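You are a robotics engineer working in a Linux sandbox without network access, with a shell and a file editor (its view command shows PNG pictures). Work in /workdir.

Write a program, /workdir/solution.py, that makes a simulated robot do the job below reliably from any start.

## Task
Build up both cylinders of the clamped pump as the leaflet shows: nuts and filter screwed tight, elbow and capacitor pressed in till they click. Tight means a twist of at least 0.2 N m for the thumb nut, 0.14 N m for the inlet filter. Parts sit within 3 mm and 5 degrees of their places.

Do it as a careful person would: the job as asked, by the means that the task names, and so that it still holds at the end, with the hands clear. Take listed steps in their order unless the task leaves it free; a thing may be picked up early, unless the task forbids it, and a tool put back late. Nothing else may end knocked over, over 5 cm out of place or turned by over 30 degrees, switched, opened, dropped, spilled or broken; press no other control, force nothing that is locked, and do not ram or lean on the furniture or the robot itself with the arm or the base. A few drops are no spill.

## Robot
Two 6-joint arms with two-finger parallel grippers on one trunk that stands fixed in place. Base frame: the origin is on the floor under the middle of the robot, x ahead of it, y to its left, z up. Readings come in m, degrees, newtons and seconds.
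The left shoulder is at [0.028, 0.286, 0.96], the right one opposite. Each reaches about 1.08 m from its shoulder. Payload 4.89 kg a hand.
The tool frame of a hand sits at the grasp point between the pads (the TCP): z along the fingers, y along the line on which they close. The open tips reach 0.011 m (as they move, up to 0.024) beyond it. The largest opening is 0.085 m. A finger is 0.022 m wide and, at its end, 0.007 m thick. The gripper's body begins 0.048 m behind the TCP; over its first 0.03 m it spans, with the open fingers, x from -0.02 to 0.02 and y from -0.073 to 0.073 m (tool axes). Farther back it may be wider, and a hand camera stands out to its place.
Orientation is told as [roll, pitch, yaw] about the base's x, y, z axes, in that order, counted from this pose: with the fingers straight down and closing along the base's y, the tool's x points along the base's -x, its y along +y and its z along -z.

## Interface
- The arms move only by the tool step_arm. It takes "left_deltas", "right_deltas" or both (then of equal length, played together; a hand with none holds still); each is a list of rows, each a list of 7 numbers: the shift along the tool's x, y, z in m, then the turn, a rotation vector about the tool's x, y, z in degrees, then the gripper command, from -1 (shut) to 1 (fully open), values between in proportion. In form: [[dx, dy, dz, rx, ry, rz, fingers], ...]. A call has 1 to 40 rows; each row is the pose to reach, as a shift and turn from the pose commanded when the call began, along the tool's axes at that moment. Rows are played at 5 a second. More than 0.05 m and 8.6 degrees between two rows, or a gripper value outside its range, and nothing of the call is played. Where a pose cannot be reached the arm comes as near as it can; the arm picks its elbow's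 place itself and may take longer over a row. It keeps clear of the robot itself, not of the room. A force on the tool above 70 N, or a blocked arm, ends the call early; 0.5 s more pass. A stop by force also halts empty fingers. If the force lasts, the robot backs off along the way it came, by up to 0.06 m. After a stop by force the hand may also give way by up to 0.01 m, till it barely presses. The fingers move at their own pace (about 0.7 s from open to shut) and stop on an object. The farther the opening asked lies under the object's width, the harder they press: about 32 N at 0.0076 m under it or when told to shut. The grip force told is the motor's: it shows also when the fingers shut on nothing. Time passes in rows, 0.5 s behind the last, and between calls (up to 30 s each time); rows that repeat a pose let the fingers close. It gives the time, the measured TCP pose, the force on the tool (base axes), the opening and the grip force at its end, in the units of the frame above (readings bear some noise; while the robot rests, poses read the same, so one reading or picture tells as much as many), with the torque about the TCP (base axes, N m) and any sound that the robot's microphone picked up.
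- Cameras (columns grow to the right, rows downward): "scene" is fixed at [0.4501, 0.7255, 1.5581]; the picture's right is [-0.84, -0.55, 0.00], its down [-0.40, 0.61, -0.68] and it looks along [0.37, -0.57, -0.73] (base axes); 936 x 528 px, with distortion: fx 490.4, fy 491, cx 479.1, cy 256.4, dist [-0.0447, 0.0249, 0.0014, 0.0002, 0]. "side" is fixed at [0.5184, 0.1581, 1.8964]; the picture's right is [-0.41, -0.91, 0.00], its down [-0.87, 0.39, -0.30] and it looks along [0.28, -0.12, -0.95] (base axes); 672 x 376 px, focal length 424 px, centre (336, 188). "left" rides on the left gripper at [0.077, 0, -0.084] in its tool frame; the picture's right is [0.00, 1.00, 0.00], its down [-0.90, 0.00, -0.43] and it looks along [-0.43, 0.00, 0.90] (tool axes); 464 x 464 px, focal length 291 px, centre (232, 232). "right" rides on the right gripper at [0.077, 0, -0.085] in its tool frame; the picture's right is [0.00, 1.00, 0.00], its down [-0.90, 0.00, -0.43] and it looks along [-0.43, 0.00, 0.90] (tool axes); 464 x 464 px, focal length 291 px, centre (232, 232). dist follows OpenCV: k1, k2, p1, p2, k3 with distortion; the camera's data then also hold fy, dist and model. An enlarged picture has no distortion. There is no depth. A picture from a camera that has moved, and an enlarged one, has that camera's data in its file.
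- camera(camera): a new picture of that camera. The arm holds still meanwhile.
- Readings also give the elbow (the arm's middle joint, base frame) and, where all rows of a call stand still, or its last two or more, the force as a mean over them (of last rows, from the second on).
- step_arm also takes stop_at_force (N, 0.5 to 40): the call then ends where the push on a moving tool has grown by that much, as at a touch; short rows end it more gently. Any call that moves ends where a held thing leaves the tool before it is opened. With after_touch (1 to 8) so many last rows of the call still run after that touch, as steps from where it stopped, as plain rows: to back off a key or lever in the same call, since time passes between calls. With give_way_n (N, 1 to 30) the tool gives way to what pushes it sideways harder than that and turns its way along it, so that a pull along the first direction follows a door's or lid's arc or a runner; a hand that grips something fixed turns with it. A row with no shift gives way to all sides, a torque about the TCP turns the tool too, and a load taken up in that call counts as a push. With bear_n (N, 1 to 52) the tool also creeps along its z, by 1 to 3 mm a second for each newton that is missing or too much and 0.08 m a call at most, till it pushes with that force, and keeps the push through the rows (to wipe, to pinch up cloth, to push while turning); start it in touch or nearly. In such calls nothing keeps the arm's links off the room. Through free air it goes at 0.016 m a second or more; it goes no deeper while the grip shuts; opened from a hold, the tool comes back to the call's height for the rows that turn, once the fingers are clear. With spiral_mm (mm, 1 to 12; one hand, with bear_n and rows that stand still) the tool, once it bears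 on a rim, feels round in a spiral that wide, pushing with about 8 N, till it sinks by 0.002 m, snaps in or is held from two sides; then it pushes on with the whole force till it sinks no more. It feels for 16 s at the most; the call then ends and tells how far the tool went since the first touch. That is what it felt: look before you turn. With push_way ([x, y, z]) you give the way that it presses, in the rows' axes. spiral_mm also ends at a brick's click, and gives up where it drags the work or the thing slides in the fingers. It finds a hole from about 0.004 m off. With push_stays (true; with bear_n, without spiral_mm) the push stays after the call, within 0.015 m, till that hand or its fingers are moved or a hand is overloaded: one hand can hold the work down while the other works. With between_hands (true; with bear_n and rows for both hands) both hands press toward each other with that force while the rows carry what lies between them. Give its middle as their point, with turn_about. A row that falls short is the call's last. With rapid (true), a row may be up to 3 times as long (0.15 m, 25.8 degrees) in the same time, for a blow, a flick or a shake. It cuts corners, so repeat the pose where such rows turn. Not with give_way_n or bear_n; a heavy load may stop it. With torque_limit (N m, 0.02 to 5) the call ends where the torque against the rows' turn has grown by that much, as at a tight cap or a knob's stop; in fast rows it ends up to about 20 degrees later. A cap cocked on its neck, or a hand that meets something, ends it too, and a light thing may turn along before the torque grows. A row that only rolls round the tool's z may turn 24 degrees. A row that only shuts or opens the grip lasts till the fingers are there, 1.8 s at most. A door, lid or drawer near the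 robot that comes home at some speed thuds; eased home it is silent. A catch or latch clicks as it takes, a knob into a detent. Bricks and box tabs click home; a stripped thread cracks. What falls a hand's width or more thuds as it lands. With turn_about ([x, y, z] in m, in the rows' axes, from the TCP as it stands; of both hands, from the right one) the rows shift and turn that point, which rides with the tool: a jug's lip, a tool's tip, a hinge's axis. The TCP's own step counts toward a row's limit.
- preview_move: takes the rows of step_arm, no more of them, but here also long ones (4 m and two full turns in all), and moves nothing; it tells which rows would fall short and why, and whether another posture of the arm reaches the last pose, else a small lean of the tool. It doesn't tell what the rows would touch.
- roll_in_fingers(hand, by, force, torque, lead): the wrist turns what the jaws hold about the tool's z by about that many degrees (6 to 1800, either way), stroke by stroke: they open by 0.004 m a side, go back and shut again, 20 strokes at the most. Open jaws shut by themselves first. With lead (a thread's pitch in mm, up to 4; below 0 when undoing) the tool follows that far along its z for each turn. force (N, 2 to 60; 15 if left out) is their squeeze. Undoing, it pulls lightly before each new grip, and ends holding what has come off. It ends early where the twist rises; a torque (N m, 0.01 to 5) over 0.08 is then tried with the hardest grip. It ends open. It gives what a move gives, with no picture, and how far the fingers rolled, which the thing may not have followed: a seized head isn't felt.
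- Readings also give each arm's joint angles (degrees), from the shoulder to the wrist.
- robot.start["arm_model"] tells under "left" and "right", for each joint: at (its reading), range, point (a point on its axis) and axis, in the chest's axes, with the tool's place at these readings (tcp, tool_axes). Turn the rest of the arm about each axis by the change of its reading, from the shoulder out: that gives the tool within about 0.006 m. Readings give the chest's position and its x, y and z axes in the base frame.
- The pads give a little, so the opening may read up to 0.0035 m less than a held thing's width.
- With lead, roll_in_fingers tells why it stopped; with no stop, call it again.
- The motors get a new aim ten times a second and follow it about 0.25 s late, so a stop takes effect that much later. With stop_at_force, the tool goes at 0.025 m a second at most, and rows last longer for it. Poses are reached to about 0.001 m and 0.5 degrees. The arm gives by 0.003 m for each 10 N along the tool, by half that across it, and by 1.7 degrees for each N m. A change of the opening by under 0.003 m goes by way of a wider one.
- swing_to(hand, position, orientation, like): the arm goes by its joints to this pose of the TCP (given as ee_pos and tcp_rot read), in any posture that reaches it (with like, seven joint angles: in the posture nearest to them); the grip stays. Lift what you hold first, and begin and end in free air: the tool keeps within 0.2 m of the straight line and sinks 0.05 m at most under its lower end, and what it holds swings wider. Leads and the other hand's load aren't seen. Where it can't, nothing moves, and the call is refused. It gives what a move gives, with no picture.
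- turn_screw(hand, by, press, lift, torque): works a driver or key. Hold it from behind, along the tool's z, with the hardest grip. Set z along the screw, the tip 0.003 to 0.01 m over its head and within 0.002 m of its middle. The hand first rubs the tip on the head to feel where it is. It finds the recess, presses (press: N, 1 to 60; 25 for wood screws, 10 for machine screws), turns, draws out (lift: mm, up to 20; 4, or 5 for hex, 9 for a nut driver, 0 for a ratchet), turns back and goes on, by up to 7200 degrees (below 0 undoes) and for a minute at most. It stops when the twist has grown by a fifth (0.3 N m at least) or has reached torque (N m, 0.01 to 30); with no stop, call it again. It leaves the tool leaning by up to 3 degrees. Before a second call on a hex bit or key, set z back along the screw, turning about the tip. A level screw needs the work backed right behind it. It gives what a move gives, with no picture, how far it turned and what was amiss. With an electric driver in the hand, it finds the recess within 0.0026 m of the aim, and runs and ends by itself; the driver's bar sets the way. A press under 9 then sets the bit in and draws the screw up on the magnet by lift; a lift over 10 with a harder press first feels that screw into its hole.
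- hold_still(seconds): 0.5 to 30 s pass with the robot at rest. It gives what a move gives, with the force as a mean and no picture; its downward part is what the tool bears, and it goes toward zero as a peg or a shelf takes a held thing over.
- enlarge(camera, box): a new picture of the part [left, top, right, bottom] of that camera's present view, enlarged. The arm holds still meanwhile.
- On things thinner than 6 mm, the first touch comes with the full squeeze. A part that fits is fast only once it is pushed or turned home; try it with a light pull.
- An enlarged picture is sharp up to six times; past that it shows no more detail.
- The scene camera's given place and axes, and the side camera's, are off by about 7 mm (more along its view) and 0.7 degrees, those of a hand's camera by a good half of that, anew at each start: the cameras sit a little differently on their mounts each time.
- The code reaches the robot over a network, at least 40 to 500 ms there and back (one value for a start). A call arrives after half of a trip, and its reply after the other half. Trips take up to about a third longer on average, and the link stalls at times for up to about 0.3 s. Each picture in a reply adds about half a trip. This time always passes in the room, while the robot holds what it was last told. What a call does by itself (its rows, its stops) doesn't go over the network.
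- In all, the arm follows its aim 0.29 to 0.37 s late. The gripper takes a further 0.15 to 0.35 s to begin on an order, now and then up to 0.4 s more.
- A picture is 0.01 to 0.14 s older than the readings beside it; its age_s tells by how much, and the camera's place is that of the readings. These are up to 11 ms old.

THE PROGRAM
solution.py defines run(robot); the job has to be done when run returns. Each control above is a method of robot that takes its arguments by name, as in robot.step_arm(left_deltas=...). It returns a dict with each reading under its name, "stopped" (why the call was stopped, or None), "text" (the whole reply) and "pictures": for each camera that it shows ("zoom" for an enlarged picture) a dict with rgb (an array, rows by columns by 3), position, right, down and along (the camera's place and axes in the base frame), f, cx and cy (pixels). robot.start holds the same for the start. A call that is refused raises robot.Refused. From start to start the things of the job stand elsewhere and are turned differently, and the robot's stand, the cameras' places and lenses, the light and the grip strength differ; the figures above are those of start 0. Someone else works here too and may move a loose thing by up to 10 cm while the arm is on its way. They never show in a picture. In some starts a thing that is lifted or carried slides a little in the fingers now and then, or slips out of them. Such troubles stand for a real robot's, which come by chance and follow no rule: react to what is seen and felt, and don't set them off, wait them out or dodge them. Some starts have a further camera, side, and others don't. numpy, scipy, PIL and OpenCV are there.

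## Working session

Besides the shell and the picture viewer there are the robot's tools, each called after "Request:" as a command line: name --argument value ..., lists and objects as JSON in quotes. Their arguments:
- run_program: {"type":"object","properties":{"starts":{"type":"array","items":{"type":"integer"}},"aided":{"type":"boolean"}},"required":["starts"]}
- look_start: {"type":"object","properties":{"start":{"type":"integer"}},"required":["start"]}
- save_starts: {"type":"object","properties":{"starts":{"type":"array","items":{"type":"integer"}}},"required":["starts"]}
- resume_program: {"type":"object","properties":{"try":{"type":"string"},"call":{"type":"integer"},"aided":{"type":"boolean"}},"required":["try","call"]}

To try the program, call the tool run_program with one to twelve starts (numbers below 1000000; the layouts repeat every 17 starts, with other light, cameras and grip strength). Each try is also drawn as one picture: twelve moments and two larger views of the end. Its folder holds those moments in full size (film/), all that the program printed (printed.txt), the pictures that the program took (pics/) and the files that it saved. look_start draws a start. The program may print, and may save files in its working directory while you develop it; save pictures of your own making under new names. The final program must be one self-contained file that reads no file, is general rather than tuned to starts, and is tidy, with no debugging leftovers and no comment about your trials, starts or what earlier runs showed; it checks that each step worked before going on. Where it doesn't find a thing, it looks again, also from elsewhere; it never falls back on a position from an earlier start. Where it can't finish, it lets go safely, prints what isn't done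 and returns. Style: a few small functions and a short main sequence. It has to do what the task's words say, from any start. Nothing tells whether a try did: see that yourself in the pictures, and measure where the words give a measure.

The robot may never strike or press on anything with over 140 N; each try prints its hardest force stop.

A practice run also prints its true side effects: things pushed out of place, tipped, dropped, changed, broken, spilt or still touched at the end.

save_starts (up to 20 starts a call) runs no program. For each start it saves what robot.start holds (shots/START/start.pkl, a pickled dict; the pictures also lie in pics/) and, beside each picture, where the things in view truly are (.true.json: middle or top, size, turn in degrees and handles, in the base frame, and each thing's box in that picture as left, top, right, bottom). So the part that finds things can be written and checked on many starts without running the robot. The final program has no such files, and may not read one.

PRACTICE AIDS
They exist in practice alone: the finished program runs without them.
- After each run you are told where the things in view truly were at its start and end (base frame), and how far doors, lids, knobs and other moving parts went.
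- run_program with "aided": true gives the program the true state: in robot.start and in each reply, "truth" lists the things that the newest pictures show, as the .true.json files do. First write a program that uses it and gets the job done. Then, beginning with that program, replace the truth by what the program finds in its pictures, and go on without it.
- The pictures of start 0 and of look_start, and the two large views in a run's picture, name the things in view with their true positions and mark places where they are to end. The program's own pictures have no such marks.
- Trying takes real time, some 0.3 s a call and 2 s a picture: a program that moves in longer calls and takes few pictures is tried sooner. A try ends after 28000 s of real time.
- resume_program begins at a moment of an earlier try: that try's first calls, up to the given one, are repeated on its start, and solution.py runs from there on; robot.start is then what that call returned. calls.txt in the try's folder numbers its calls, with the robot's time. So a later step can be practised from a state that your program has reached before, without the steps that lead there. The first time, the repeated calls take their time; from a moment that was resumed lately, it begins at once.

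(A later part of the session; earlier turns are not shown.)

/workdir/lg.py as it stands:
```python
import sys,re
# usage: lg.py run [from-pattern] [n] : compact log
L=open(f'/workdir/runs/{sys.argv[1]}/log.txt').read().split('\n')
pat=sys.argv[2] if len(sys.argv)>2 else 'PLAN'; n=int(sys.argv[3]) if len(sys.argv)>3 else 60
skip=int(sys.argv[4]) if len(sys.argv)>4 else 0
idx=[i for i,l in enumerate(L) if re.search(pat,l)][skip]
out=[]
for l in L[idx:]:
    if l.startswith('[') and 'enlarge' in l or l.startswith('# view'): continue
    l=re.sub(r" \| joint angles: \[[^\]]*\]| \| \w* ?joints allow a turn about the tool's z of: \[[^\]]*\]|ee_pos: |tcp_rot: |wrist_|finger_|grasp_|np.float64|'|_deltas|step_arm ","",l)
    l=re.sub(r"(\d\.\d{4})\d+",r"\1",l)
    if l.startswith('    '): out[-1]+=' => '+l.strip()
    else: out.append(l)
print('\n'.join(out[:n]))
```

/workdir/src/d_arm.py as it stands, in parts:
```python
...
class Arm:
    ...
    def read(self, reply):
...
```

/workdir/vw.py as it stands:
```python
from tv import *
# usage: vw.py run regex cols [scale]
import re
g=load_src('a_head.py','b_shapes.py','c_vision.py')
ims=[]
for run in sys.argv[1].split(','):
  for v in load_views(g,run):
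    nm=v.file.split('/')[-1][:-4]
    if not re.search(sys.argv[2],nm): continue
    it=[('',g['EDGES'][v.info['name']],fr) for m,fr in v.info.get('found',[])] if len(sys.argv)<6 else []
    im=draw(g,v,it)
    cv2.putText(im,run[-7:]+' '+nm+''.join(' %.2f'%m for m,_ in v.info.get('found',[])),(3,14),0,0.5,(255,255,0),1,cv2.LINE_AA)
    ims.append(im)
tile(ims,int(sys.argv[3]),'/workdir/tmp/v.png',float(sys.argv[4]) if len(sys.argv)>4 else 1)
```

```bash
cd /workdir && python lg.py 017_start0 "PLAN outlet" 24; echo; python lg.py 017_start8 "PLAN reed" 12; echo;  python lg.py 017_start1001 "PLAN sleeve" 30 1 | head -30; python vw.py 017_start0 "06[89]|07[0-2]" 3 0.9
```

```text
# PLAN outlet head right 0.8 seat lean [0.0, -0.0, 0.0] [0.76, -0.449, 0.719] 695.8
[340] {left: 16 rows, last [0.309, 0.5552, -0.0961, 0.1947, -0.0539, 0.0384, 0.5059]} => clock: 740.3 | [0.4824, 0.6202, 1.1001] | [-0.1, -0.2, 0.0] | force: [0.3, 0.3, 0.3] | torque: [0.0, -0.03, 0.02] | gap: 0.0647 | force: 0.1
[341] {right: 19 rows, last [-0.2804, 0.1705, 0.2662, 0.0, -0.0, -111.8276, 0.5059]} => clock: 745.1 | [0.7589, -0.4535, 0.8327] | [0.5, 0.2, 111.2] | force: [0.2, 1.2, -0.2] | torque: [0.0, -0.01, 0.0] | gap: 0.0651 | force: 0.0
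# find outlet head ((0.7), [-0.4, -0.1, -0.1], (0.3)) ((0.09), [18.2, -7.5, -0.0], (91.2))
[343] {right: 6 rows, last [-0.0009, -0.0006, 0.0588, 0.2507, -0.0979, -0.6395, 0.5059]} => clock: 748.2 | [0.7599, -0.4515, 0.7731] | [0.0, 0.1, 111.7] | force: [0.0, -0.2, -1.2] | torque: [-0.01, 0.0, 0.0] | gap: 0.0651 | force: 0.1
[344] {right: 1 rows, last [-0.0017, -0.0009, -0.0017, 0.0, -0.0, -0.0, 0.5059]} => clock: 749.4 | [0.7604, -0.4501, 0.7743] | [0.0, 0.1, 111.7] | force: [0.2, 0.7, -0.4] | torque: [0.0, 0.0, -0.01] | gap: 0.0651 | force: 0.0
[345] {right: 11 rows, last [-0.0006, 0.0001, 0.0305, 0.0, -0.0, -0.0, 0.5059], stop_at_force: 5} => clock: 752.6 | [0.7612, -0.4493, 0.7425] | [0.0, 0.1, 111.7] | force: [-0.3, 0.0, 0.1] | torque: [-0.01, 0.0, 0.01] | gap: 0.0651 | force: 0.1
[346] {right: 1 rows, last [-0.0, -0.0, -0.0, -0.0, -0.0, 0.0, 0.5059]} => clock: 753.8 | [0.7611, -0.4492, 0.7425] | [0.0, 0.1, 111.7] | force: [0.0, -0.5, 0.8] | mean force: [-0.01, 0.14, 0.0] | torque: [-0.02, 0.01, 0.03] | gap: 0.0651 | force: 0.0
[347] {right: 1 rows, last [-0.0, 0.0011, -0.0013, 0.0, -0.0, -0.0, 0.5059]} => clock: 755.0 | [0.76, -0.45, 0.744] | [0.0, 0.1, 111.7] | force: [0.3, 0.7, 1.2] | torque: [0.01, 0.0, -0.02] | gap: 0.0651 | force: 0.0
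[348] {right: 1 rows, last [0.0, 0.0, -0.0, 0.0, -0.0, 0.0, -1.0]} => clock: 757.1 | [0.7602, -0.4499, 0.7441] | [-0.1, 0.1, 111.9] | force: [0.2, 0.4, 0.0] | mean force: [0.02, 0.18, 0.04] | torque: [0.05, -0.04, -0.01] | gap: 0.056 | force: 31.7
[349] {right: 3 rows, last [-0.0004, -0.0003, -0.0198, 0.0, -0.0, -0.0, -1.0]} => clock: 759.4 | [0.7604, -0.4487, 0.7664] | [0.1, 0.2, 111.9] | force: [1.7, 2.6, 5.3] | torque: [0.05, -0.05, -0.01] | gap: 0.0188 | force: 31.7
# in hand outlet head [0.02, 0.08, 0.19, 0.09] [-0.2, 0.1, 0.7, 0.0, -0.0, -0.0]
[351] {right: 2 rows, last [0.0, 0.0, -0.07, -0.0, -0.0, 0.0, -1.0]} => clock: 761.4 | [0.76, -0.4507, 0.8331] | [0.3, 0.2, 111.9] | force: [0.0, 0.5, -2.2] | torque: [0.04, 0.0, -0.02] | gap: 0.0188 | force: 32.4
[352] {right: 21 rows, last [-0.3451, -0.1714, -0.1557, 0.0307, -0.1825, 111.9929, -1.0]} => clock: 766.6 | [0.7892, -0.0637, 0.9907] | [0.0, -0.1, 0.3] | force: [-0.3, -0.6, -2.7] | torque: [-0.03, -0.05, -0.04] | gap: 0.0188 | force: 32.0
[353] {right: 1 rows, last [-0.0001, -0.0004, 0.0318, 0.0177, 0.0469, 0.1334, -1.0]} => clock: 767.8 | [0.79, -0.0646, 0.9636] | [-0.1, -0.1, -0.2] | force: [-2.0, -0.5, 6.7] | torque: [-0.05, 0.07, 0.01] | gap: 0.0188 | force: 32.0
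# not arrived [-0.0002, 0.0007, -0.0066, 0.0652, -0.0934, 0.2334]
[354] {right: 1 rows, last [0.0002, -0.0007, 0.0066, -0.0652, 0.0934, -0.2334, -1.0]} => clock: 769.0 | [0.7899, -0.0647, 0.9636] | [0.0, -0.2, -0.2] | force: [-3.1, -1.0, 19.0] | torque: [-0.06, 0.2, -0.01] | gap: 0.0188 | force: 32.2
# not arrived [-0.0001, 0.0006, -0.0066, -0.0346, -0.1936, 0.2333]
# TROUBLE the right arm did not arrive (None)
[355] camera {camera: scene} => taken
[356] {right: 1 rows, last [-0.0, 0.0, -0.0, -0.0, -0.0, 0.0, 0.5059]} => clock: 772.6 | [0.7902, -0.0646, 0.9638] | [-0.2, -0.1, -0.2] | force: [-0.3, 1.1, -0.9] | mean force: [-0.21, -0.08, -0.23] | torque: [-0.01, 0.03, 0.0] | gap: 0.0642 | force: 0.1
[357] {right: 3 rows, last [-0.0001, 0.0, -0.02, -0.0, 0.0, 0.0, 0.5059]} => clock: 774.2 | [0.7891, -0.0654, 0.9706] | [-0.2, -0.1, -0.2] | force: [-0.4, 1.0, 0.2] | torque: [-0.02, 0.0, 0.01] | gap: 0.0642 | force: 0.0
[358] {right: 2 rows, last [-0.0001, -0.0002, -0.07, -0.0, 0.0, 0.0, 0.5059]} => clock: 775.7 | [0.7897, -0.0661, 1.0402] | [-0.1, -0.1, -0.2] | force: [0.0, -0.6, 0.0] | torque: [0.01, 0.0, 0.02] | gap: 0.0642 | force: 0.0
[359] {right: 19 rows, last [0.0381, 0.0509, 0.0259, 11.5748, 5.9988, -125.6998, 0.5059]} => clock: 780.5 | [0.752, -0.0151, 1.0153] | [0.0, 10.6, 126.2] | force: [0.2, 0.6, -0.7] | torque: [-0.02, 0.0, 0.01] | gap: 0.0642 | force: 0.1

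# PLAN reed right 0.1 seat lean [0.0, -0.0, 0.0] [0.828, -0.395, 0.743] 348.5
[162] {right: 11 rows, last [-0.0976, -0.2255, 0.1361, -0.4003, -0.3997, 0.0886, -0.4824]} => clock: 352.6 | [0.8284, -0.3957, 0.8537] | [0.0, 0.0, -2.2] | force: [0.6, 0.0, -0.4] | torque: [-0.01, -0.02, 0.0] | gap: 0.0219 | force: 0.0
# find reed ((1.0), [-0.3, -0.2, -0.0], (-179.7)) ((0.2), [2.9, -10.2, -0.0], (-179.6))
[164] {right: 8 rows, last [0.0003, -0.0, 0.076, 0.0, -0.0, -0.275, -0.4824]} => clock: 355.3 | [0.828, -0.3955, 0.7793] | [0.0, 0.0, -2.2] | force: [-0.3, 0.4, 1.0] | torque: [-0.01, -0.02, -0.02] | gap: 0.0219 | force: 0.1
[165] {right: 6 rows, last [-0.0, 0.0002, 0.0157, -0.0, 0.0, 0.0, -0.4824], stop_at_force: 5} => clock: 357.3 | [0.8282, -0.3953, 0.7641] | [0.0, 0.0, -2.2] | force: [0.4, -0.5, -0.1] | torque: [0.01, 0.0, -0.03] | gap: 0.0219 | force: 0.1
[166] {right: 1 rows, last [-0.0, 0.0, -0.0, 0.0, -0.0, 0.0, -0.4824]} => clock: 358.3 | [0.8282, -0.3953, 0.7641] | [0.0, 0.0, -2.2] | force: [0.0, 0.5, -0.5] | mean force: [-0.02, -0.16, -0.3] | torque: [-0.01, 0.0, -0.01] | gap: 0.0219 | force: 0.1
[167] {right: 1 rows, last [-0.0, 0.0, -0.0, 0.0, -0.0, 0.0, -1.0]} => clock: 359.9 | [0.8276, -0.3948, 0.7645] | [0.0, -0.1, -1.7] | force: [-0.3, -0.3, 1.8] | mean force: [-0.36, -1.05, 1.98] | torque: [0.02, -0.02, -0.02] | gap: 0.0012 | force: 33.6
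# TROUBLE the fingers closed to 0.001 m on the reed
[168] camera {camera: scene} => taken
[169] {right: 1 rows, last [-0.0, 0.0, -0.0, 0.0, -0.0, 0.0, -0.4824]} => clock: 361.5 | [0.8277, -0.3953, 0.764] | [0.0, 0.0, -1.7] | force: [0.1, -2.2, 0.8] | mean force: [-0.17, -2.13, 1.26] | torque: [-0.05, 0.0, -0.02] | gap: 0.0223 | force: 0.0
[170] {right: 3 rows, last [-0.0, -0.0, -0.02, -0.0, 0.0, -0.0, -0.4824]} => clock: 362.9 | [0.8288, -0.3942, 0.7833] | [0.1, -0.1, -1.7] | force: [-0.4, -1.1, -0.5] | torque: [-0.01, -0.02, 0.01] | gap: 0.0222 | force: 0.2
[171] {right: 2 rows, last [-0.0, -0.0, -0.07, -0.0, 0.0, -0.0, -0.4824]} => clock: 364.1 | [0.8279, -0.3945, 0.8519] | [0.1, -0.1, -1.7] | force: [0.0, -0.6, -0.1] | torque: [0.02, 0.02, 0.01] | gap: 0.0222 | force: 0.1

# PLAN sleeve right 0.0 seat lean [0.0, 0.0, -0.0] [0.62, -0.167, 0.721] 275.4
[118] {right: 11 rows, last [0.1849, -0.0364, 0.1223, -0.0776, -0.0897, -0.0529, 0.3647]} => clock: 280.9 | [0.6212, -0.1714, 0.8501] | [-0.1, 0.2, 14.9] | force: [1.0, 0.0, 0.7] | torque: [0.01, -0.01, -0.02] | gap: 0.058 | force: 0.1
# find sleeve ((0.97), [0.1, 0.7, -0.2], (75.0))
[120] {right: 7 rows, last [-0.0003, 0.0018, 0.065, -0.0499, -0.0999, -0.0499, 0.3647]} => clock: 283.5 | [0.62, -0.1667, 0.7868] | [-0.1, 0.1, 15.4] | force: [0.9, 0.4, 0.0] | torque: [0.0, 0.02, -0.04] | gap: 0.058 | force: 0.0
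[121] {right: 9 rows, last [0.0001, 0.0002, 0.026, -0.0, -0.0, -0.0, 0.3647], stop_at_force: 5} => clock: 286.1 | [0.6208, -0.1656, 0.7612] | [-0.1, 0.1, 15.4] | force: [-1.4, 0.7, -0.5] | torque: [0.01, 0.03, 0.02] | gap: 0.058 | force: 0.0
[122] {right: 1 rows, last [-0.0, 0.0, -0.0, 0.0, 0.0, -0.0, 0.3647]} => clock: 287.1 | [0.6208, -0.1654, 0.7613] | [-0.1, 0.1, 15.4] | force: [0.3, 0.3, -0.5] | mean force: [0.32, -0.22, 0.07] | torque: [0.01, 0.01, 0.02] | gap: 0.058 | force: 0.1
[123] {right: 1 rows, last [0.0012, -0.0008, 0.0005, -0.0, -0.0, -0.0, 0.3647]} => clock: 288.1 | [0.6203, -0.1673, 0.7597] | [-0.1, 0.1, 15.4] | force: [-0.1, -0.2, -0.5] | torque: [-0.02, -0.03, 0.02] | gap: 0.058 | force: 0.0
[124] {right: 1 rows, last [0.0002, 0.0009, -0.0011, -0.0, -0.0, -0.0, 0.3647]} => clock: 289.2 | [0.6194, -0.1667, 0.7607] | [-0.1, 0.1, 15.4] | force: [0.3, -0.2, -0.4] | torque: [0.01, 0.0, 0.01] | gap: 0.058 | force: 0.0
[125] {right: 1 rows, last [-0.0, 0.0, -0.0, 0.0, -0.0, -0.0, -1.0]} => clock: 291.5 | [0.6194, -0.1667, 0.7608] | [0.0, 0.1, 15.4] | force: [0.5, -1.0, 0.0] | mean force: [0.03, 0.03, 0.06] | torque: [0.02, -0.01, -0.02] | gap: 0.05 | force: 31.9
[126] {right: 3 rows, last [-0.0005, 0.0001, -0.0201, -0.0, -0.0, -0.0, -1.0]} => clock: 293.6 | [0.6187, -0.1659, 0.7823] | [0.0, 0.0, 15.4] | force: [-0.6, -0.4, -0.3] | torque: [0.0, -0.02, 0.0] | gap: 0.0 | force: 26.4 | stopped in row 3 (right hand): the held thing left the tool; the commanded pose is now the measured one
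# TROUBLE the sleeve could not be lifted
[127] camera {camera: scene} => taken
[128] {right: 1 rows, last [0.0, -0.0, -0.0, -0.0, 0.0, 0.0, 0.3647]} => clock: 295.6 | [0.6187, -0.1659, 0.7823] | [0.0, 0.0, 15.4] | force: [-0.7, 0.2, -0.1] | mean force: [0.11, 0.25, -0.12] | torque: [-0.02, -0.01, 0.03] | gap: 0.0573 | force: 0.1
[129] {right: 3 rows, last [0.0, -0.0, -0.02, -0.0, 0.0, -0.0, 0.3647]} => clock: 297.0 | [0.6183, -0.166, 0.8027] | [0.0, 0.0, 15.4] | force: [-0.6, -0.4, 0.2] | torque: [-0.01, -0.02, -0.01] | gap: 0.0573 | force: 0.1
[130] {right: 2 rows, last [-0.0, 0.0, -0.07, -0.0, 0.0, -0.0, 0.3647]} => clock: 298.2 | [0.6179, -0.1632, 0.8704] | [-0.1, 0.0, 15.4] | force: [0.8, -0.5, -0.3] | torque: [0.03, 0.02, -0.01] | gap: 0.0573 | force: 0.1
[131] {right: 7 rows, last [-0.0586, 0.008, -0.1535, 0.5018, 9.7885, -9.0307, 0.3647]} => clock: 300.4 | [0.6714, -0.1425, 1.0258] | [0.3, 9.6, 24.6] | force: [0.1, 0.4, -0.1] | torque: [0.0, 0.01, 0.04] | gap: 0.0573 | force: 0.0
# PLAN sleeve right 0.0 seat lean [-0.0, 0.0, 0.0] [0.619, -0.166, 0.721] 300.4
[133] {right: 7 rows, last [0.0286, 0.0002, 0.1818, -0.5457, -9.6969, 9.4889, 0.3647]} => clock: 309.4 | [0.6204, -0.1672, 0.8508] | [-0.1, 0.2, 14.8] | force: [0.3, 0.0, -0.1] | torque: [0.0, 0.01, 0.01] | gap: 0.0573 | force: 0.1
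# find sleeve ((0.98), [0.3, 0.1, -0.2], (75.0))
[135] {right: 7 rows, last [-0.0001, 0.0006, 0.0651, -0.0498, -0.0999, -0.0999, 0.3647]} => clock: 311.9 | [0.6184, -0.1642, 0.7874] | [-0.2, 0.2, 14.9] | force: [-0.2, 0.3, -0.1] | torque: [0.03, 0.04, -0.02] | gap: 0.0573 | force: 0.0
[136] {right: 1 rows, last [-0.0001, -0.0013, 0.0015, -0.0, -0.0, -0.0, 0.3647]} => clock: 312.9 | [0.6197, -0.1654, 0.7858] | [-0.1, 0.2, 14.8] | force: [-0.3, 0.5, -0.3] | torque: [0.01, -0.01, -0.02] | gap: 0.0573 | force: 0.1
[137] {right: 9 rows, last [0.0008, 0.0002, 0.0249, -0.0, -0.0, -0.0, 0.3647], stop_at_force: 5} => clock: 315.5 | [0.6179, -0.1651, 0.7612] | [-0.2, 0.2, 14.9] | force: [-0.5, 0.3, 0.5] | torque: [0.02, 0.02, 0.0] | gap: 0.0573 | force: 0.0
[138] {right: 1 rows, last [-0.0, 0.0, -0.0, 0.0, 0.0, -0.0, 0.3647]} => clock: 316.5 | [0.618, -0.1652, 0.7613] | [-0.2, 0.2, 14.9] | force: [-0.8, -0.5, 0.5] | mean force: [-0.09, -0.01, -0.09] | torque: [-0.01, 0.0, -0.01] | gap: 0.0573 | force: 0.0
[139] {right: 1 rows, last [-0.0008, -0.0004, 0.0004, -0.0, -0.0, -0.0, 0.3647]} => clock: 317.6 | [0.6189, -0.1653, 0.7602] | [-0.2, 0.2, 14.8] | force: [-0.1, 0.4, 0.0] | torque: [0.02, 0.0, 0.0] | gap: 0.0573 | force: 0.0
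[140] {right: 1 rows, last [-0.0, 0.0, -0.0, -0.0, -0.0, 0.0, -1.0]} => clock: 319.9 | [0.6187, -0.1657, 0.7604] | [-0.2, 0.2, 14.9] | force: [-1.2, -0.1, 0.7] | mean force: [0.18, 0.27, 0.14] | torque: [-0.03, -0.02, -0.05] | gap: 0.0497 | force: 31.4
[141] {right: 3 rows, last [0.0001, -0.0001, -0.0207, -0.0, -0.0, -0.0, -1.0]} => clock: 321.3 | [0.6193, -0.1676, 0.7817] | [-0.2, 0.1, 14.8] | force: [-0.1, 0.2, -0.9] | torque: [-0.03, -0.02, -0.02] | gap: 0.0497 | force: 31.4
# in hand sleeve [0.79, 0.95] [0.1, 0.6, -1.2, 0.5, 0.1, -0.0]
[143] {right: 2 rows, last [0.0, -0.0, -0.07, 0.0, 0.0, -0.0, -1.0]} => clock: 322.8 | [0.6206, -0.1657, 0.8509] | [-0.2, 0.2, 14.9] | force: [-0.5, -0.4, 0.4] | torque: [0.0, -0.03, -0.02] | gap: 0.0497 | force: 31.1
[144] {right: 11 rows, last [-0.151, -0.0922, -0.0785, -0.1065, 0.3762, 14.9554, -1.0]} => clock: 325.8 | [0.79, -0.2171, 0.9275] | [-0.1, 0.3, 0.0] | force: [0.0, 0.0, -0.5] | torque: [0.0, 0.0, 0.0] | gap: 0.0497 | force: 31.2
# in hand sleeve [0.73, 0.73] [-0.0, -0.2, 0.1, -0.2, -0.0, 0.0]Traceback (most recent call last):
  File "/workdir/vw.py", line 14, in <module>
    tile(ims,int(sys.argv[3]),'/workdir/tmp/v.png',float(sys.argv[4]) if len(sys.argv)>4 else 1)
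    ~~~~^^^^^^^^^^^^^^^^^^^^^^^^^^^^^^^^^^^^^^^^^^^^^^^^^^^^^^^^^^^^^^^^^^^^^^^^^^^^^^^^^^^^^^^^
  File "/workdir/tv.py", line 17, in tile
    im=np.vstack([np.hstack(ims[i:i+cols]) for i in range(0,len(ims),cols)])[...,::-1]
                  ~~~~~~~~~^^^^^^^^^^^^^^^
    return _nx.concatenate(arrs, 1, dtype=dtype, casting=casting)
           ~~~~~~~~~~~~~~~^^^^^^^^^^^^^^^^^^^^^^^^^^^^^^^^^^^^^^^
ValueError: all the input array dimensions except for the concatenation axis must match exactly, but along dimension 0, the array at index 0 has size 528 and the array at index 1 has size 464
```

View /workdir/tmp/v.png

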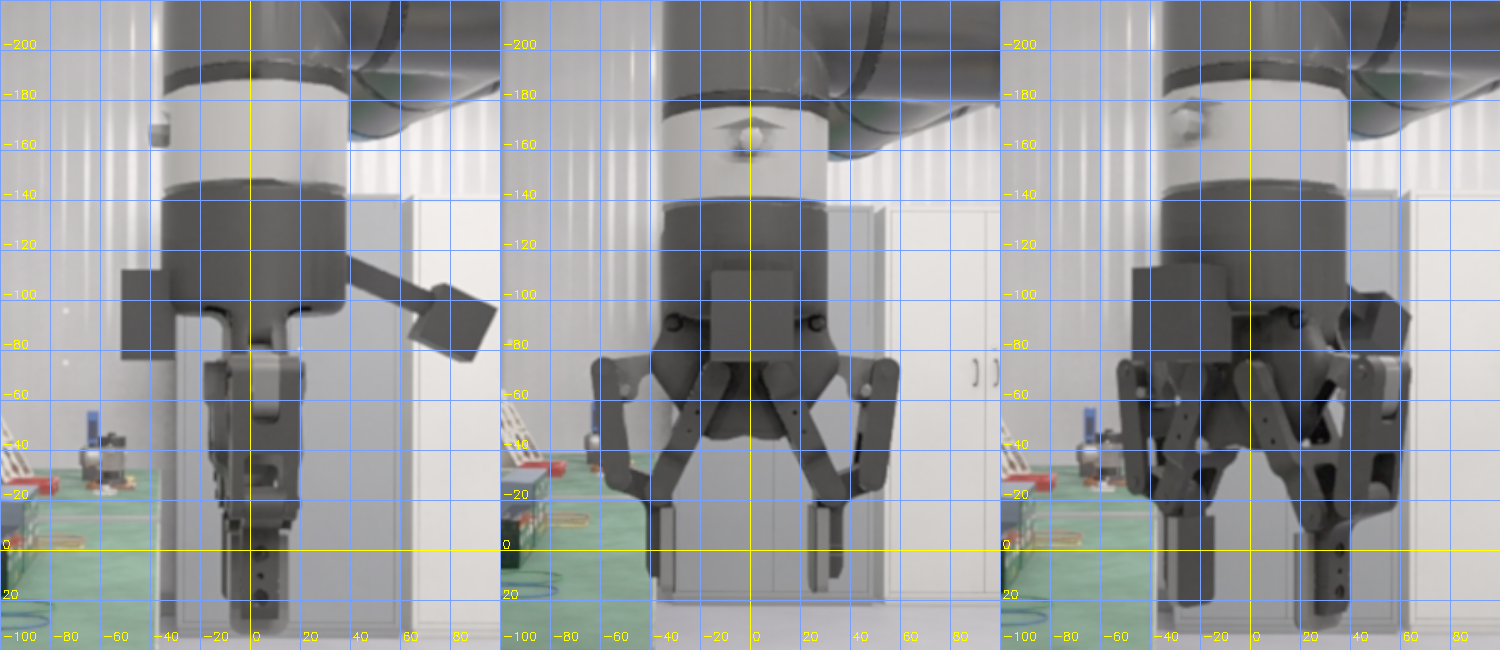

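```bash
cd /workdir && cat tv.py; python - <<'E'
s=open('tv.py').read()
s=s.replace("    im=np.vstack([np.hstack(","    ims=[cv2.resize(i,(464,464)) if i.shape[:2]!=(464,464) else i for i in ims]\n    im=np.vstack([np.hstack(")
open('tv.py','w').write(s)
E
python vw.py 017_start0 "069|07[0-2]" 4 0.9
```

```text
import numpy as np, cv2, pickle, sys, time, importlib.util
def load_src(*names):
    g={}
    exec(''.join(open('/workdir/src/'+n).read() for n in names), g); return g
def draw(g, view, items, scale=1):
    im=cv2.resize(view.rgb,None,fx=scale,fy=scale,interpolation=cv2.INTER_CUBIC)
    for label,edges,frame in items:
        for e in edges:
            pts,_=g['outline'](view,e,frame)
            for u in (view.pixels(pts)+0.5)*scale-0.5: cv2.circle(im,(int(u[0]*16),int(u[1]*16)),14,(255,0,255),-1,cv2.LINE_AA,4)
        u=view.pixels(frame[:3,3])*scale
        if label: cv2.putText(im,label,(int(np.clip(u[0]-60,0,im.shape[1]-200)),int(np.clip(u[1]-20,12,im.shape[0]-5))),0,0.45,(255,255,0),1,cv2.LINE_AA)
    return im
def tile(ims,cols,out,scale=1):
    ims=list(ims)
    while len(ims)%cols: ims.append(ims[0]*0)
    im=np.vstack([np.hstack(ims[i:i+cols]) for i in range(0,len(ims),cols)])[...,::-1]
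    if scale!=1: im=cv2.resize(im,None,fx=scale,fy=scale,interpolation=cv2.INTER_AREA)
    cv2.imwrite(out,im)
def load_views(g, run, tag=''):
    import glob
    out=[]
    for f in sorted(glob.glob(f'/workdir/runs/{run}/views/*{tag}*.pkl')):
        d=pickle.load(open(f,'rb'))
        rgb=cv2.imdecode(d['png'],1)
        v=g['View'](dict(rgb=rgb,f=d['f'],cx=d['middle'][0]+0.5,cy=d['middle'][1]+0.5),d['camera'])
        v.info=d; v.file=f
        out.append(v)
    return out
RUNS={0:'008_start0',1:'008_start1',2:'008_start2',3:'008_start3',5:'008_start5',4:'009_start4',**{k:f'009_start{k}' for k in (6,7,8,9,10)},**{k:f'010_start{k}' for k in range(11,17)}}
```

View /workdir/tmp/v.png

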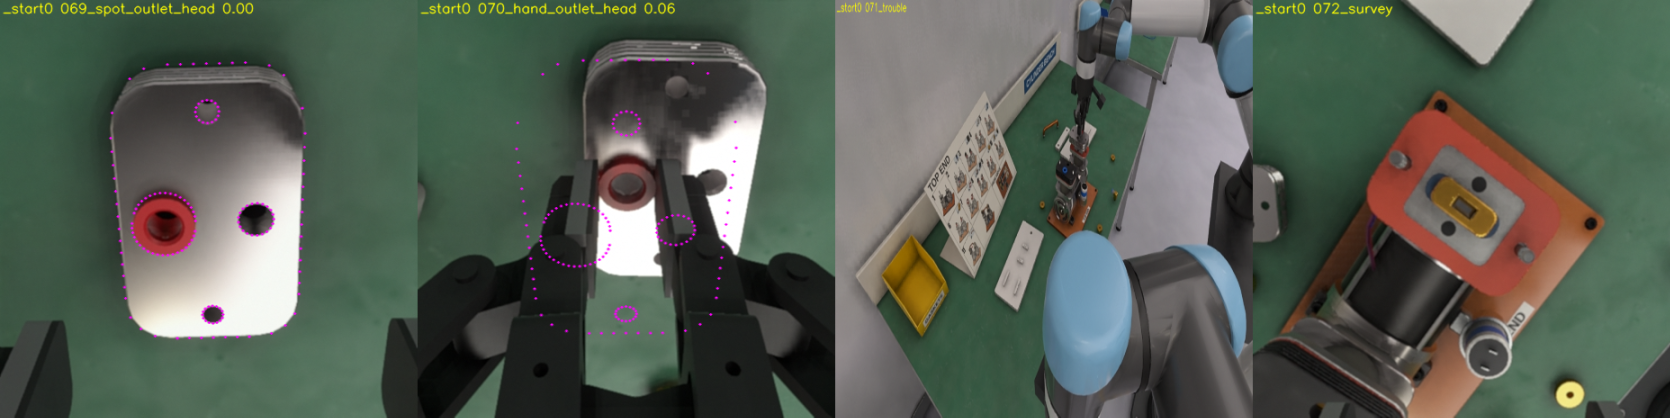

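```bash
cd /workdir && for r in 017_start5 017_start1001 017_start1015; do echo "== $r"; python lg.py $r "PLAN" 100000 | grep -B4 -A3 "left the tool; the commanded pose is now the measured one$" | grep -v "^--" | cut -c1-330 | head -24; done
```

```text
== 017_start5
[55] {right: 1 rows, last [-0.0, -0.0, -0.0, 0.0, 0.0, -0.0, -1.0]} => clock: 166.4 | [0.9809, -0.0767, 0.7509] | [0.3, -42.1, 74.8] | force: [-0.4, -0.6, 0.4] | mean force: [-0.09, -0.05, 0.41] | torque: [0.0, -0.06, 0.0] | gap: 0.0242 | force: 36.6
[56] {right: 3 rows, last [-0.0128, 0.0005, -0.0143, 0.0, 0.0, -0.0, -1.0]} => clock: 167.7 | [0.9792, -0.0768, 0.7695] | [0.3, -42.1, 74.8] | force: [0.1, 0.6, -0.5] | torque: [0.01, -0.02, 0.02] | gap: 0.0242 | force: 36.6
# in hand nut [0.92, 0.88] [0.0, 1.1, -0.5, -0.6, -0.1, 0.0]
[58] {right: 2 rows, last [-0.0468, -0.0, -0.052, -0.0, 0.0, 0.0, -1.0]} => clock: 169.0 | [0.9812, -0.0764, 0.838] | [0.3, -42.0, 74.8] | force: [0.2, -0.4, -0.4] | torque: [0.0, -0.01, 0.0] | gap: 0.0242 | force: 36.7
[59] {right: 21 rows, last [0.2167, 0.0043, -0.4386, 47.9697, 12.4612, 60.9288, -1.0]} => clock: 171.3 | [0.9528, -0.1352, 1.0214] | [3.0, -37.8, 64.1] | force: [-0.3, 0.3, 0.4] | torque: [0.02, 0.02, 0.0] | gap: 0.0 | force: 29.7 | heard: thud | stopped in row 9 (right hand): the held thing left the tool; the commanded pose is 
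# TROUBLE the right arm did not arrive (stopped in row 9 (right hand): the held thing left the tool; the commanded pose is now the measured one)
[60] camera {camera: scene} => taken
[61] {right: 1 rows, last [-0.0, 0.0, -0.0, 0.0, 0.0, 0.0, -0.2235]} => clock: 172.9 | [0.9528, -0.133, 1.0214] | [3.0, -37.9, 64.3] | force: [0.0, 0.5, 0.1] | mean force: [-0.08, 0.08, 0.2] | torque: [-0.01, -0.02, -0.03] | gap: 0.0327 | force: 0.0
== 017_start1001
[122] {right: 1 rows, last [-0.0, 0.0, -0.0, 0.0, 0.0, -0.0, 0.3647]} => clock: 287.1 | [0.6208, -0.1654, 0.7613] | [-0.1, 0.1, 15.4] | force: [0.3, 0.3, -0.5] | mean force: [0.32, -0.22, 0.07] | torque: [0.01, 0.01, 0.02] | gap: 0.058 | force: 0.1
[123] {right: 1 rows, last [0.0012, -0.0008, 0.0005, -0.0, -0.0, -0.0, 0.3647]} => clock: 288.1 | [0.6203, -0.1673, 0.7597] | [-0.1, 0.1, 15.4] | force: [-0.1, -0.2, -0.5] | torque: [-0.02, -0.03, 0.02] | gap: 0.058 | force: 0.0
[124] {right: 1 rows, last [0.0002, 0.0009, -0.0011, -0.0, -0.0, -0.0, 0.3647]} => clock: 289.2 | [0.6194, -0.1667, 0.7607] | [-0.1, 0.1, 15.4] | force: [0.3, -0.2, -0.4] | torque: [0.01, 0.0, 0.01] | gap: 0.058 | force: 0.0
[125] {right: 1 rows, last [-0.0, 0.0, -0.0, 0.0, -0.0, -0.0, -1.0]} => clock: 291.5 | [0.6194, -0.1667, 0.7608] | [0.0, 0.1, 15.4] | force: [0.5, -1.0, 0.0] | mean force: [0.03, 0.03, 0.06] | torque: [0.02, -0.01, -0.02] | gap: 0.05 | force: 31.9
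[126] {right: 3 rows, last [-0.0005, 0.0001, -0.0201, -0.0, -0.0, -0.0, -1.0]} => clock: 293.6 | [0.6187, -0.1659, 0.7823] | [0.0, 0.0, 15.4] | force: [-0.6, -0.4, -0.3] | torque: [0.0, -0.02, 0.0] | gap: 0.0 | force: 26.4 | stopped in row 3 (right hand): the held thing left the tool; the commanded pose is now the measured one
# TROUBLE the sleeve could not be lifted
[127] camera {camera: scene} => taken
[128] {right: 1 rows, last [0.0, -0.0, -0.0, -0.0, 0.0, 0.0, 0.3647]} => clock: 295.6 | [0.6187, -0.1659, 0.7823] | [0.0, 0.0, 15.4] | force: [-0.7, 0.2, -0.1] | mean force: [0.11, 0.25, -0.12] | torque: [-0.02, -0.01, 0.03] | gap: 0.0573 | force: 0.1
[164] {right: 1 rows, last [0.0, 0.0, -0.0, -0.0, 0.0, -0.0, -1.0]} => clock: 356.3 | [0.6602, -0.4168, 0.7432] | [0.0, 0.1, -56.3] | force: [0.5, 0.2, 0.2] | mean force: [0.03, 0.09, 0.24] | torque: [0.0, 0.01, -0.02] | gap: 0.0563 | force: 31.7
[165] {right: 3 rows, last [0.0004, 0.0004, -0.02, 0.0, -0.0, 0.0, -1.0]} => clock: 357.7 | [0.6616, -0.4176, 0.7634] | [0.0, 0.1, -56.3] | force: [1.5, 0.3, -1.0] | torque: [-0.02, -0.02, -0.01] | gap: 0.0563 | force: 31.2
# in hand plate [0.93, 0.94, 0.94] [0.1, 0.3, -0.9, -0.1, 0.0, -0.0]
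[167] {right: 2 rows, last [0.0, 0.0, -0.07, -0.0, -0.0, 0.0, -1.0]} => clock: 359.2 | [0.6629, -0.4192, 0.836] | [-0.1, 0.2, -56.3] | force: [-0.4, 0.3, -0.8] | torque: [0.02, -0.01, 0.04] | gap: 0.0563 | force: 31.1
[168] {right: 15 rows, last [0.2061, 0.2917, -0.1238, -0.012, -0.1928, -56.2563, -1.0]} => clock: 363.1 | [0.7885, -0.0801, 0.9799] | [-0.2, -0.2, 0.3] | force: [-1.5, -0.2, 0.4] | torque: [-0.01, -0.08, 0.0] | gap: 0.0265 | force: 2.4 | heard: thud | stopped in row 15 (right hand): the held thing left the tool; the commanded po
# TROUBLE the right arm did not arrive (stopped in row 15 (right hand): the held thing left the tool; the commanded pose is now the measured one)
[169] camera {camera: scene} => taken
[170] {right: 1 rows, last [-0.0, 0.0, -0.0, 0.0, -0.0, 0.0, 0.5059]} => clock: 365.2 | [0.7884, -0.0805, 0.9797] | [-0.3, 0.0, 0.2] | force: [0.0, -0.9, -0.5] | mean force: [0.13, -0.04, -0.07] | torque: [0.01, 0.02, 0.02] | gap: 0.0641 | force: 0.1
== 017_start1015
[63] {right: 1 rows, last [-0.0, -0.0, -0.0, 0.0, -0.0, -0.0, -1.0]} => clock: 179.2 | [0.9367, -0.0234, 0.7515] | [0.0, -35.0, 90.1] | force: [-0.1, 0.5, 0.7] | mean force: [0.18, -0.03, 0.34] | torque: [-0.02, 0.02, -0.02] | gap: 0.0245 | force: 38.1
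[64] {right: 3 rows, last [-0.0114, 0.0006, -0.0161, 0.0, 0.0, -0.0, -1.0]} => clock: 180.6 | [0.9363, -0.0225, 0.7705] | [0.0, -35.0, 90.0] | force: [-0.3, -0.6, 0.0] | torque: [0.02, -0.01, 0.01] | gap: 0.0245 | force: 37.9
# in hand nut [0.81, 0.75] [-0.2, 0.4, -0.6, -0.5, -0.0, -0.0]
[66] {right: 2 rows, last [-0.0385, 0.0046, -0.0585, 0.0, -0.0, 0.0, -1.0]} => clock: 182.2 | [0.9323, -0.0251, 0.8392] | [0.0, -35.0, 90.0] | force: [0.2, 0.9, -1.3] | torque: [0.04, 0.01, 0.02] | gap: 0.0081 | force: 1.8
[67] {right: 21 rows, last [0.2455, 0.1511, -0.3919, 42.6122, 14.2262, 72.9977, -1.0]} => clock: 183.2 | [0.9324, -0.0262, 0.8423] | [0.0, -35.1, 90.0] | force: [0.1, -1.5, -0.8] | torque: [0.05, 0.0, -0.02] | gap: 0.0001 | force: 26.8 | stopped in row 2 (right hand): the held thing left the tool; the commanded pose is now the m
# TROUBLE the right arm did not arrive (stopped in row 2 (right hand): the held thing left the tool; the commanded pose is now the measured one)
[68] camera {camera: scene} => taken
[69] {right: 1 rows, last [-0.0, -0.0, -0.0, 0.0, 0.0, -0.0, -0.2235]} => clock: 185.1 | [0.9317, -0.0252, 0.8415] | [0.0, -35.0, 90.1] | force: [-0.5, 0.7, -1.7] | mean force: [-0.11, 0.09, -0.12] | torque: [0.0, 0.0, -0.01] | gap: 0.0327 | force: 0.0
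[104] {right: 1 rows, last [-0.0, 0.0, -0.0, 0.0, -0.0, -0.0, -1.0]} => clock: 252.5 | [0.6165, 0.2258, 0.7595] | [0.1, -0.1, 44.9] | force: [0.0, -0.1, 0.5] | mean force: [0.15, 0.07, 0.18] | torque: [-0.02, -0.02, -0.01] | gap: 0.0495 | force: 37.5
[105] {right: 3 rows, last [-0.0, -0.0001, -0.0207, -0.0, -0.0, 0.0, -1.0]} => clock: 253.9 | [0.6166, 0.2256, 0.7807] | [0.0, -0.1, 44.9] | force: [0.9, -1.0, 0.7] | torque: [-0.01, 0.08, 0.0] | gap: 0.0495 | force: 37.8
# in hand sleeve [0.82, 0.98] [-0.6, 0.9, -1.4, 0.5, -0.1, -0.0]
[107] {right: 2 rows, last [0.0, -0.0, -0.07, 0.0, -0.0, -0.0, -1.0]} => clock: 255.5 | [0.6162, 0.225, 0.8496] | [0.0, -0.1, 44.9] | force: [-0.8, -0.5, -0.4] | torque: [0.0, -0.01, 0.0] | gap: 0.0495 | force: 37.3
[108] {right: 14 rows, last [0.0266, -0.2716, -0.0786, -0.2272, 0.4701, 29.8543, -1.0]} => clock: 259.1 | [0.7937, 0.0138, 0.9621] | [0.4, 0.7, 14.9] | force: [-0.9, -0.6, -1.0] | torque: [0.0, 0.02, -0.02] | gap: 0.0 | force: 30.3 | heard: thud | stopped in row 14 (right hand): the held thing left the tool; the commanded pose i
# TROUBLE the right arm did not arrive (stopped in row 14 (right hand): the held thing left the tool; the commanded pose is now the measured one)
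[109] camera {camera: scene} => taken
[110] {right: 1 rows, last [-0.0, 0.0, -0.0, 0.0, 0.0, -0.0, 0.3647]} => clock: 261.2 | [0.794, 0.0138, 0.9617] | [0.4, 0.9, 14.9] | force: [-0.6, 0.3, 0.2] | mean force: [-0.04, 0.21, 0.11] | torque: [-0.02, -0.01, -0.05] | gap: 0.0586 | force: 0.0
```

```bash
cd /workdir && ls runs/017_start8/views | sed -n 33,45p; ls runs/017_start1001/views | sed -n 28,46p; ls runs/017_start1015/views | sed -n 26,50p;  ls runs/017_start5/views | sed -n 20,34p
```

```text
033_spot_plate.pkl
034_hand_plate.pkl
035_hand_plate.pkl
036_done_plate.pkl
037_spot_plate.pkl
038_hand_plate.pkl
039_hand_plate.pkl
040_done_plate.pkl
041_spot_reed.pkl
042_trouble.pkl
043_survey.pkl
044_doubt_reed.pkl
045_doubt_reed.pkl
028_done_capacitor.pkl
029_spot_sleeve.pkl
030_hand_sleeve.pkl
031_hand_sleeve.pkl
032_done_sleeve.pkl
033_spot_sleeve.pkl
034_trouble.pkl
035_survey.pkl
036_spot_sleeve.pkl
037_hand_sleeve.pkl
038_hand_sleeve.pkl
039_done_sleeve.pkl
040_spot_plate.pkl
041_hand_plate.pkl
042_trouble.pkl
043_survey.pkl
044_survey.pkl
045_survey.pkl
046_survey.pkl
026_survey.pkl
027_spot_capacitor.pkl
028_hand_capacitor.pkl
029_hand_capacitor.pkl
030_done_capacitor.pkl
031_spot_sleeve.pkl
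032_hand_sleeve.pkl
033_trouble.pkl
034_survey.pkl
035_survey.pkl
036_survey.pkl
037_survey.pkl
038_survey.pkl
039_survey.pkl
040_survey.pkl
041_survey.pkl
042_survey.pkl
043_spot_sleeve.pkl
044_hand_sleeve.pkl
045_hand_sleeve.pkl
046_done_sleeve.pkl
047_spot_sleeve.pkl
048_hand_sleeve.pkl
049_hand_sleeve.pkl
050_blocked_sleeve.pkl
020_survey.pkl
021_spot_nut.pkl
022_hand_nut.pkl
023_trouble.pkl
024_survey.pkl
025_spot_capacitor.pkl
026_hand_capacitor.pkl
027_hand_capacitor.pkl
028_done_capacitor.pkl
029_spot_sleeve.pkl
030_hand_sleeve.pkl
031_hand_sleeve.pkl
032_done_sleeve.pkl
033_spot_sleeve.pkl
034_hand_sleeve.pkl
```

```bash
cd /workdir && python vw.py 017_start8 "04[1349]" 4 0.9 x && cp tmp/v.png tmp/v1.png; python vw.py 017_start1015 "034|04[78]|050" 4 0.9 x;  cp tmp/v.png tmp/v2.png; python vw.py 017_start1001 "04[3456]" 4 0.9 x; python -c "
import cv2,numpy as np
cv2.imwrite('tmp/v.png',np.vstack([cv2.imread('tmp/'+n) for n in ('v1.png','v2.png','v.png')]))"
```

```text
(no output)
```

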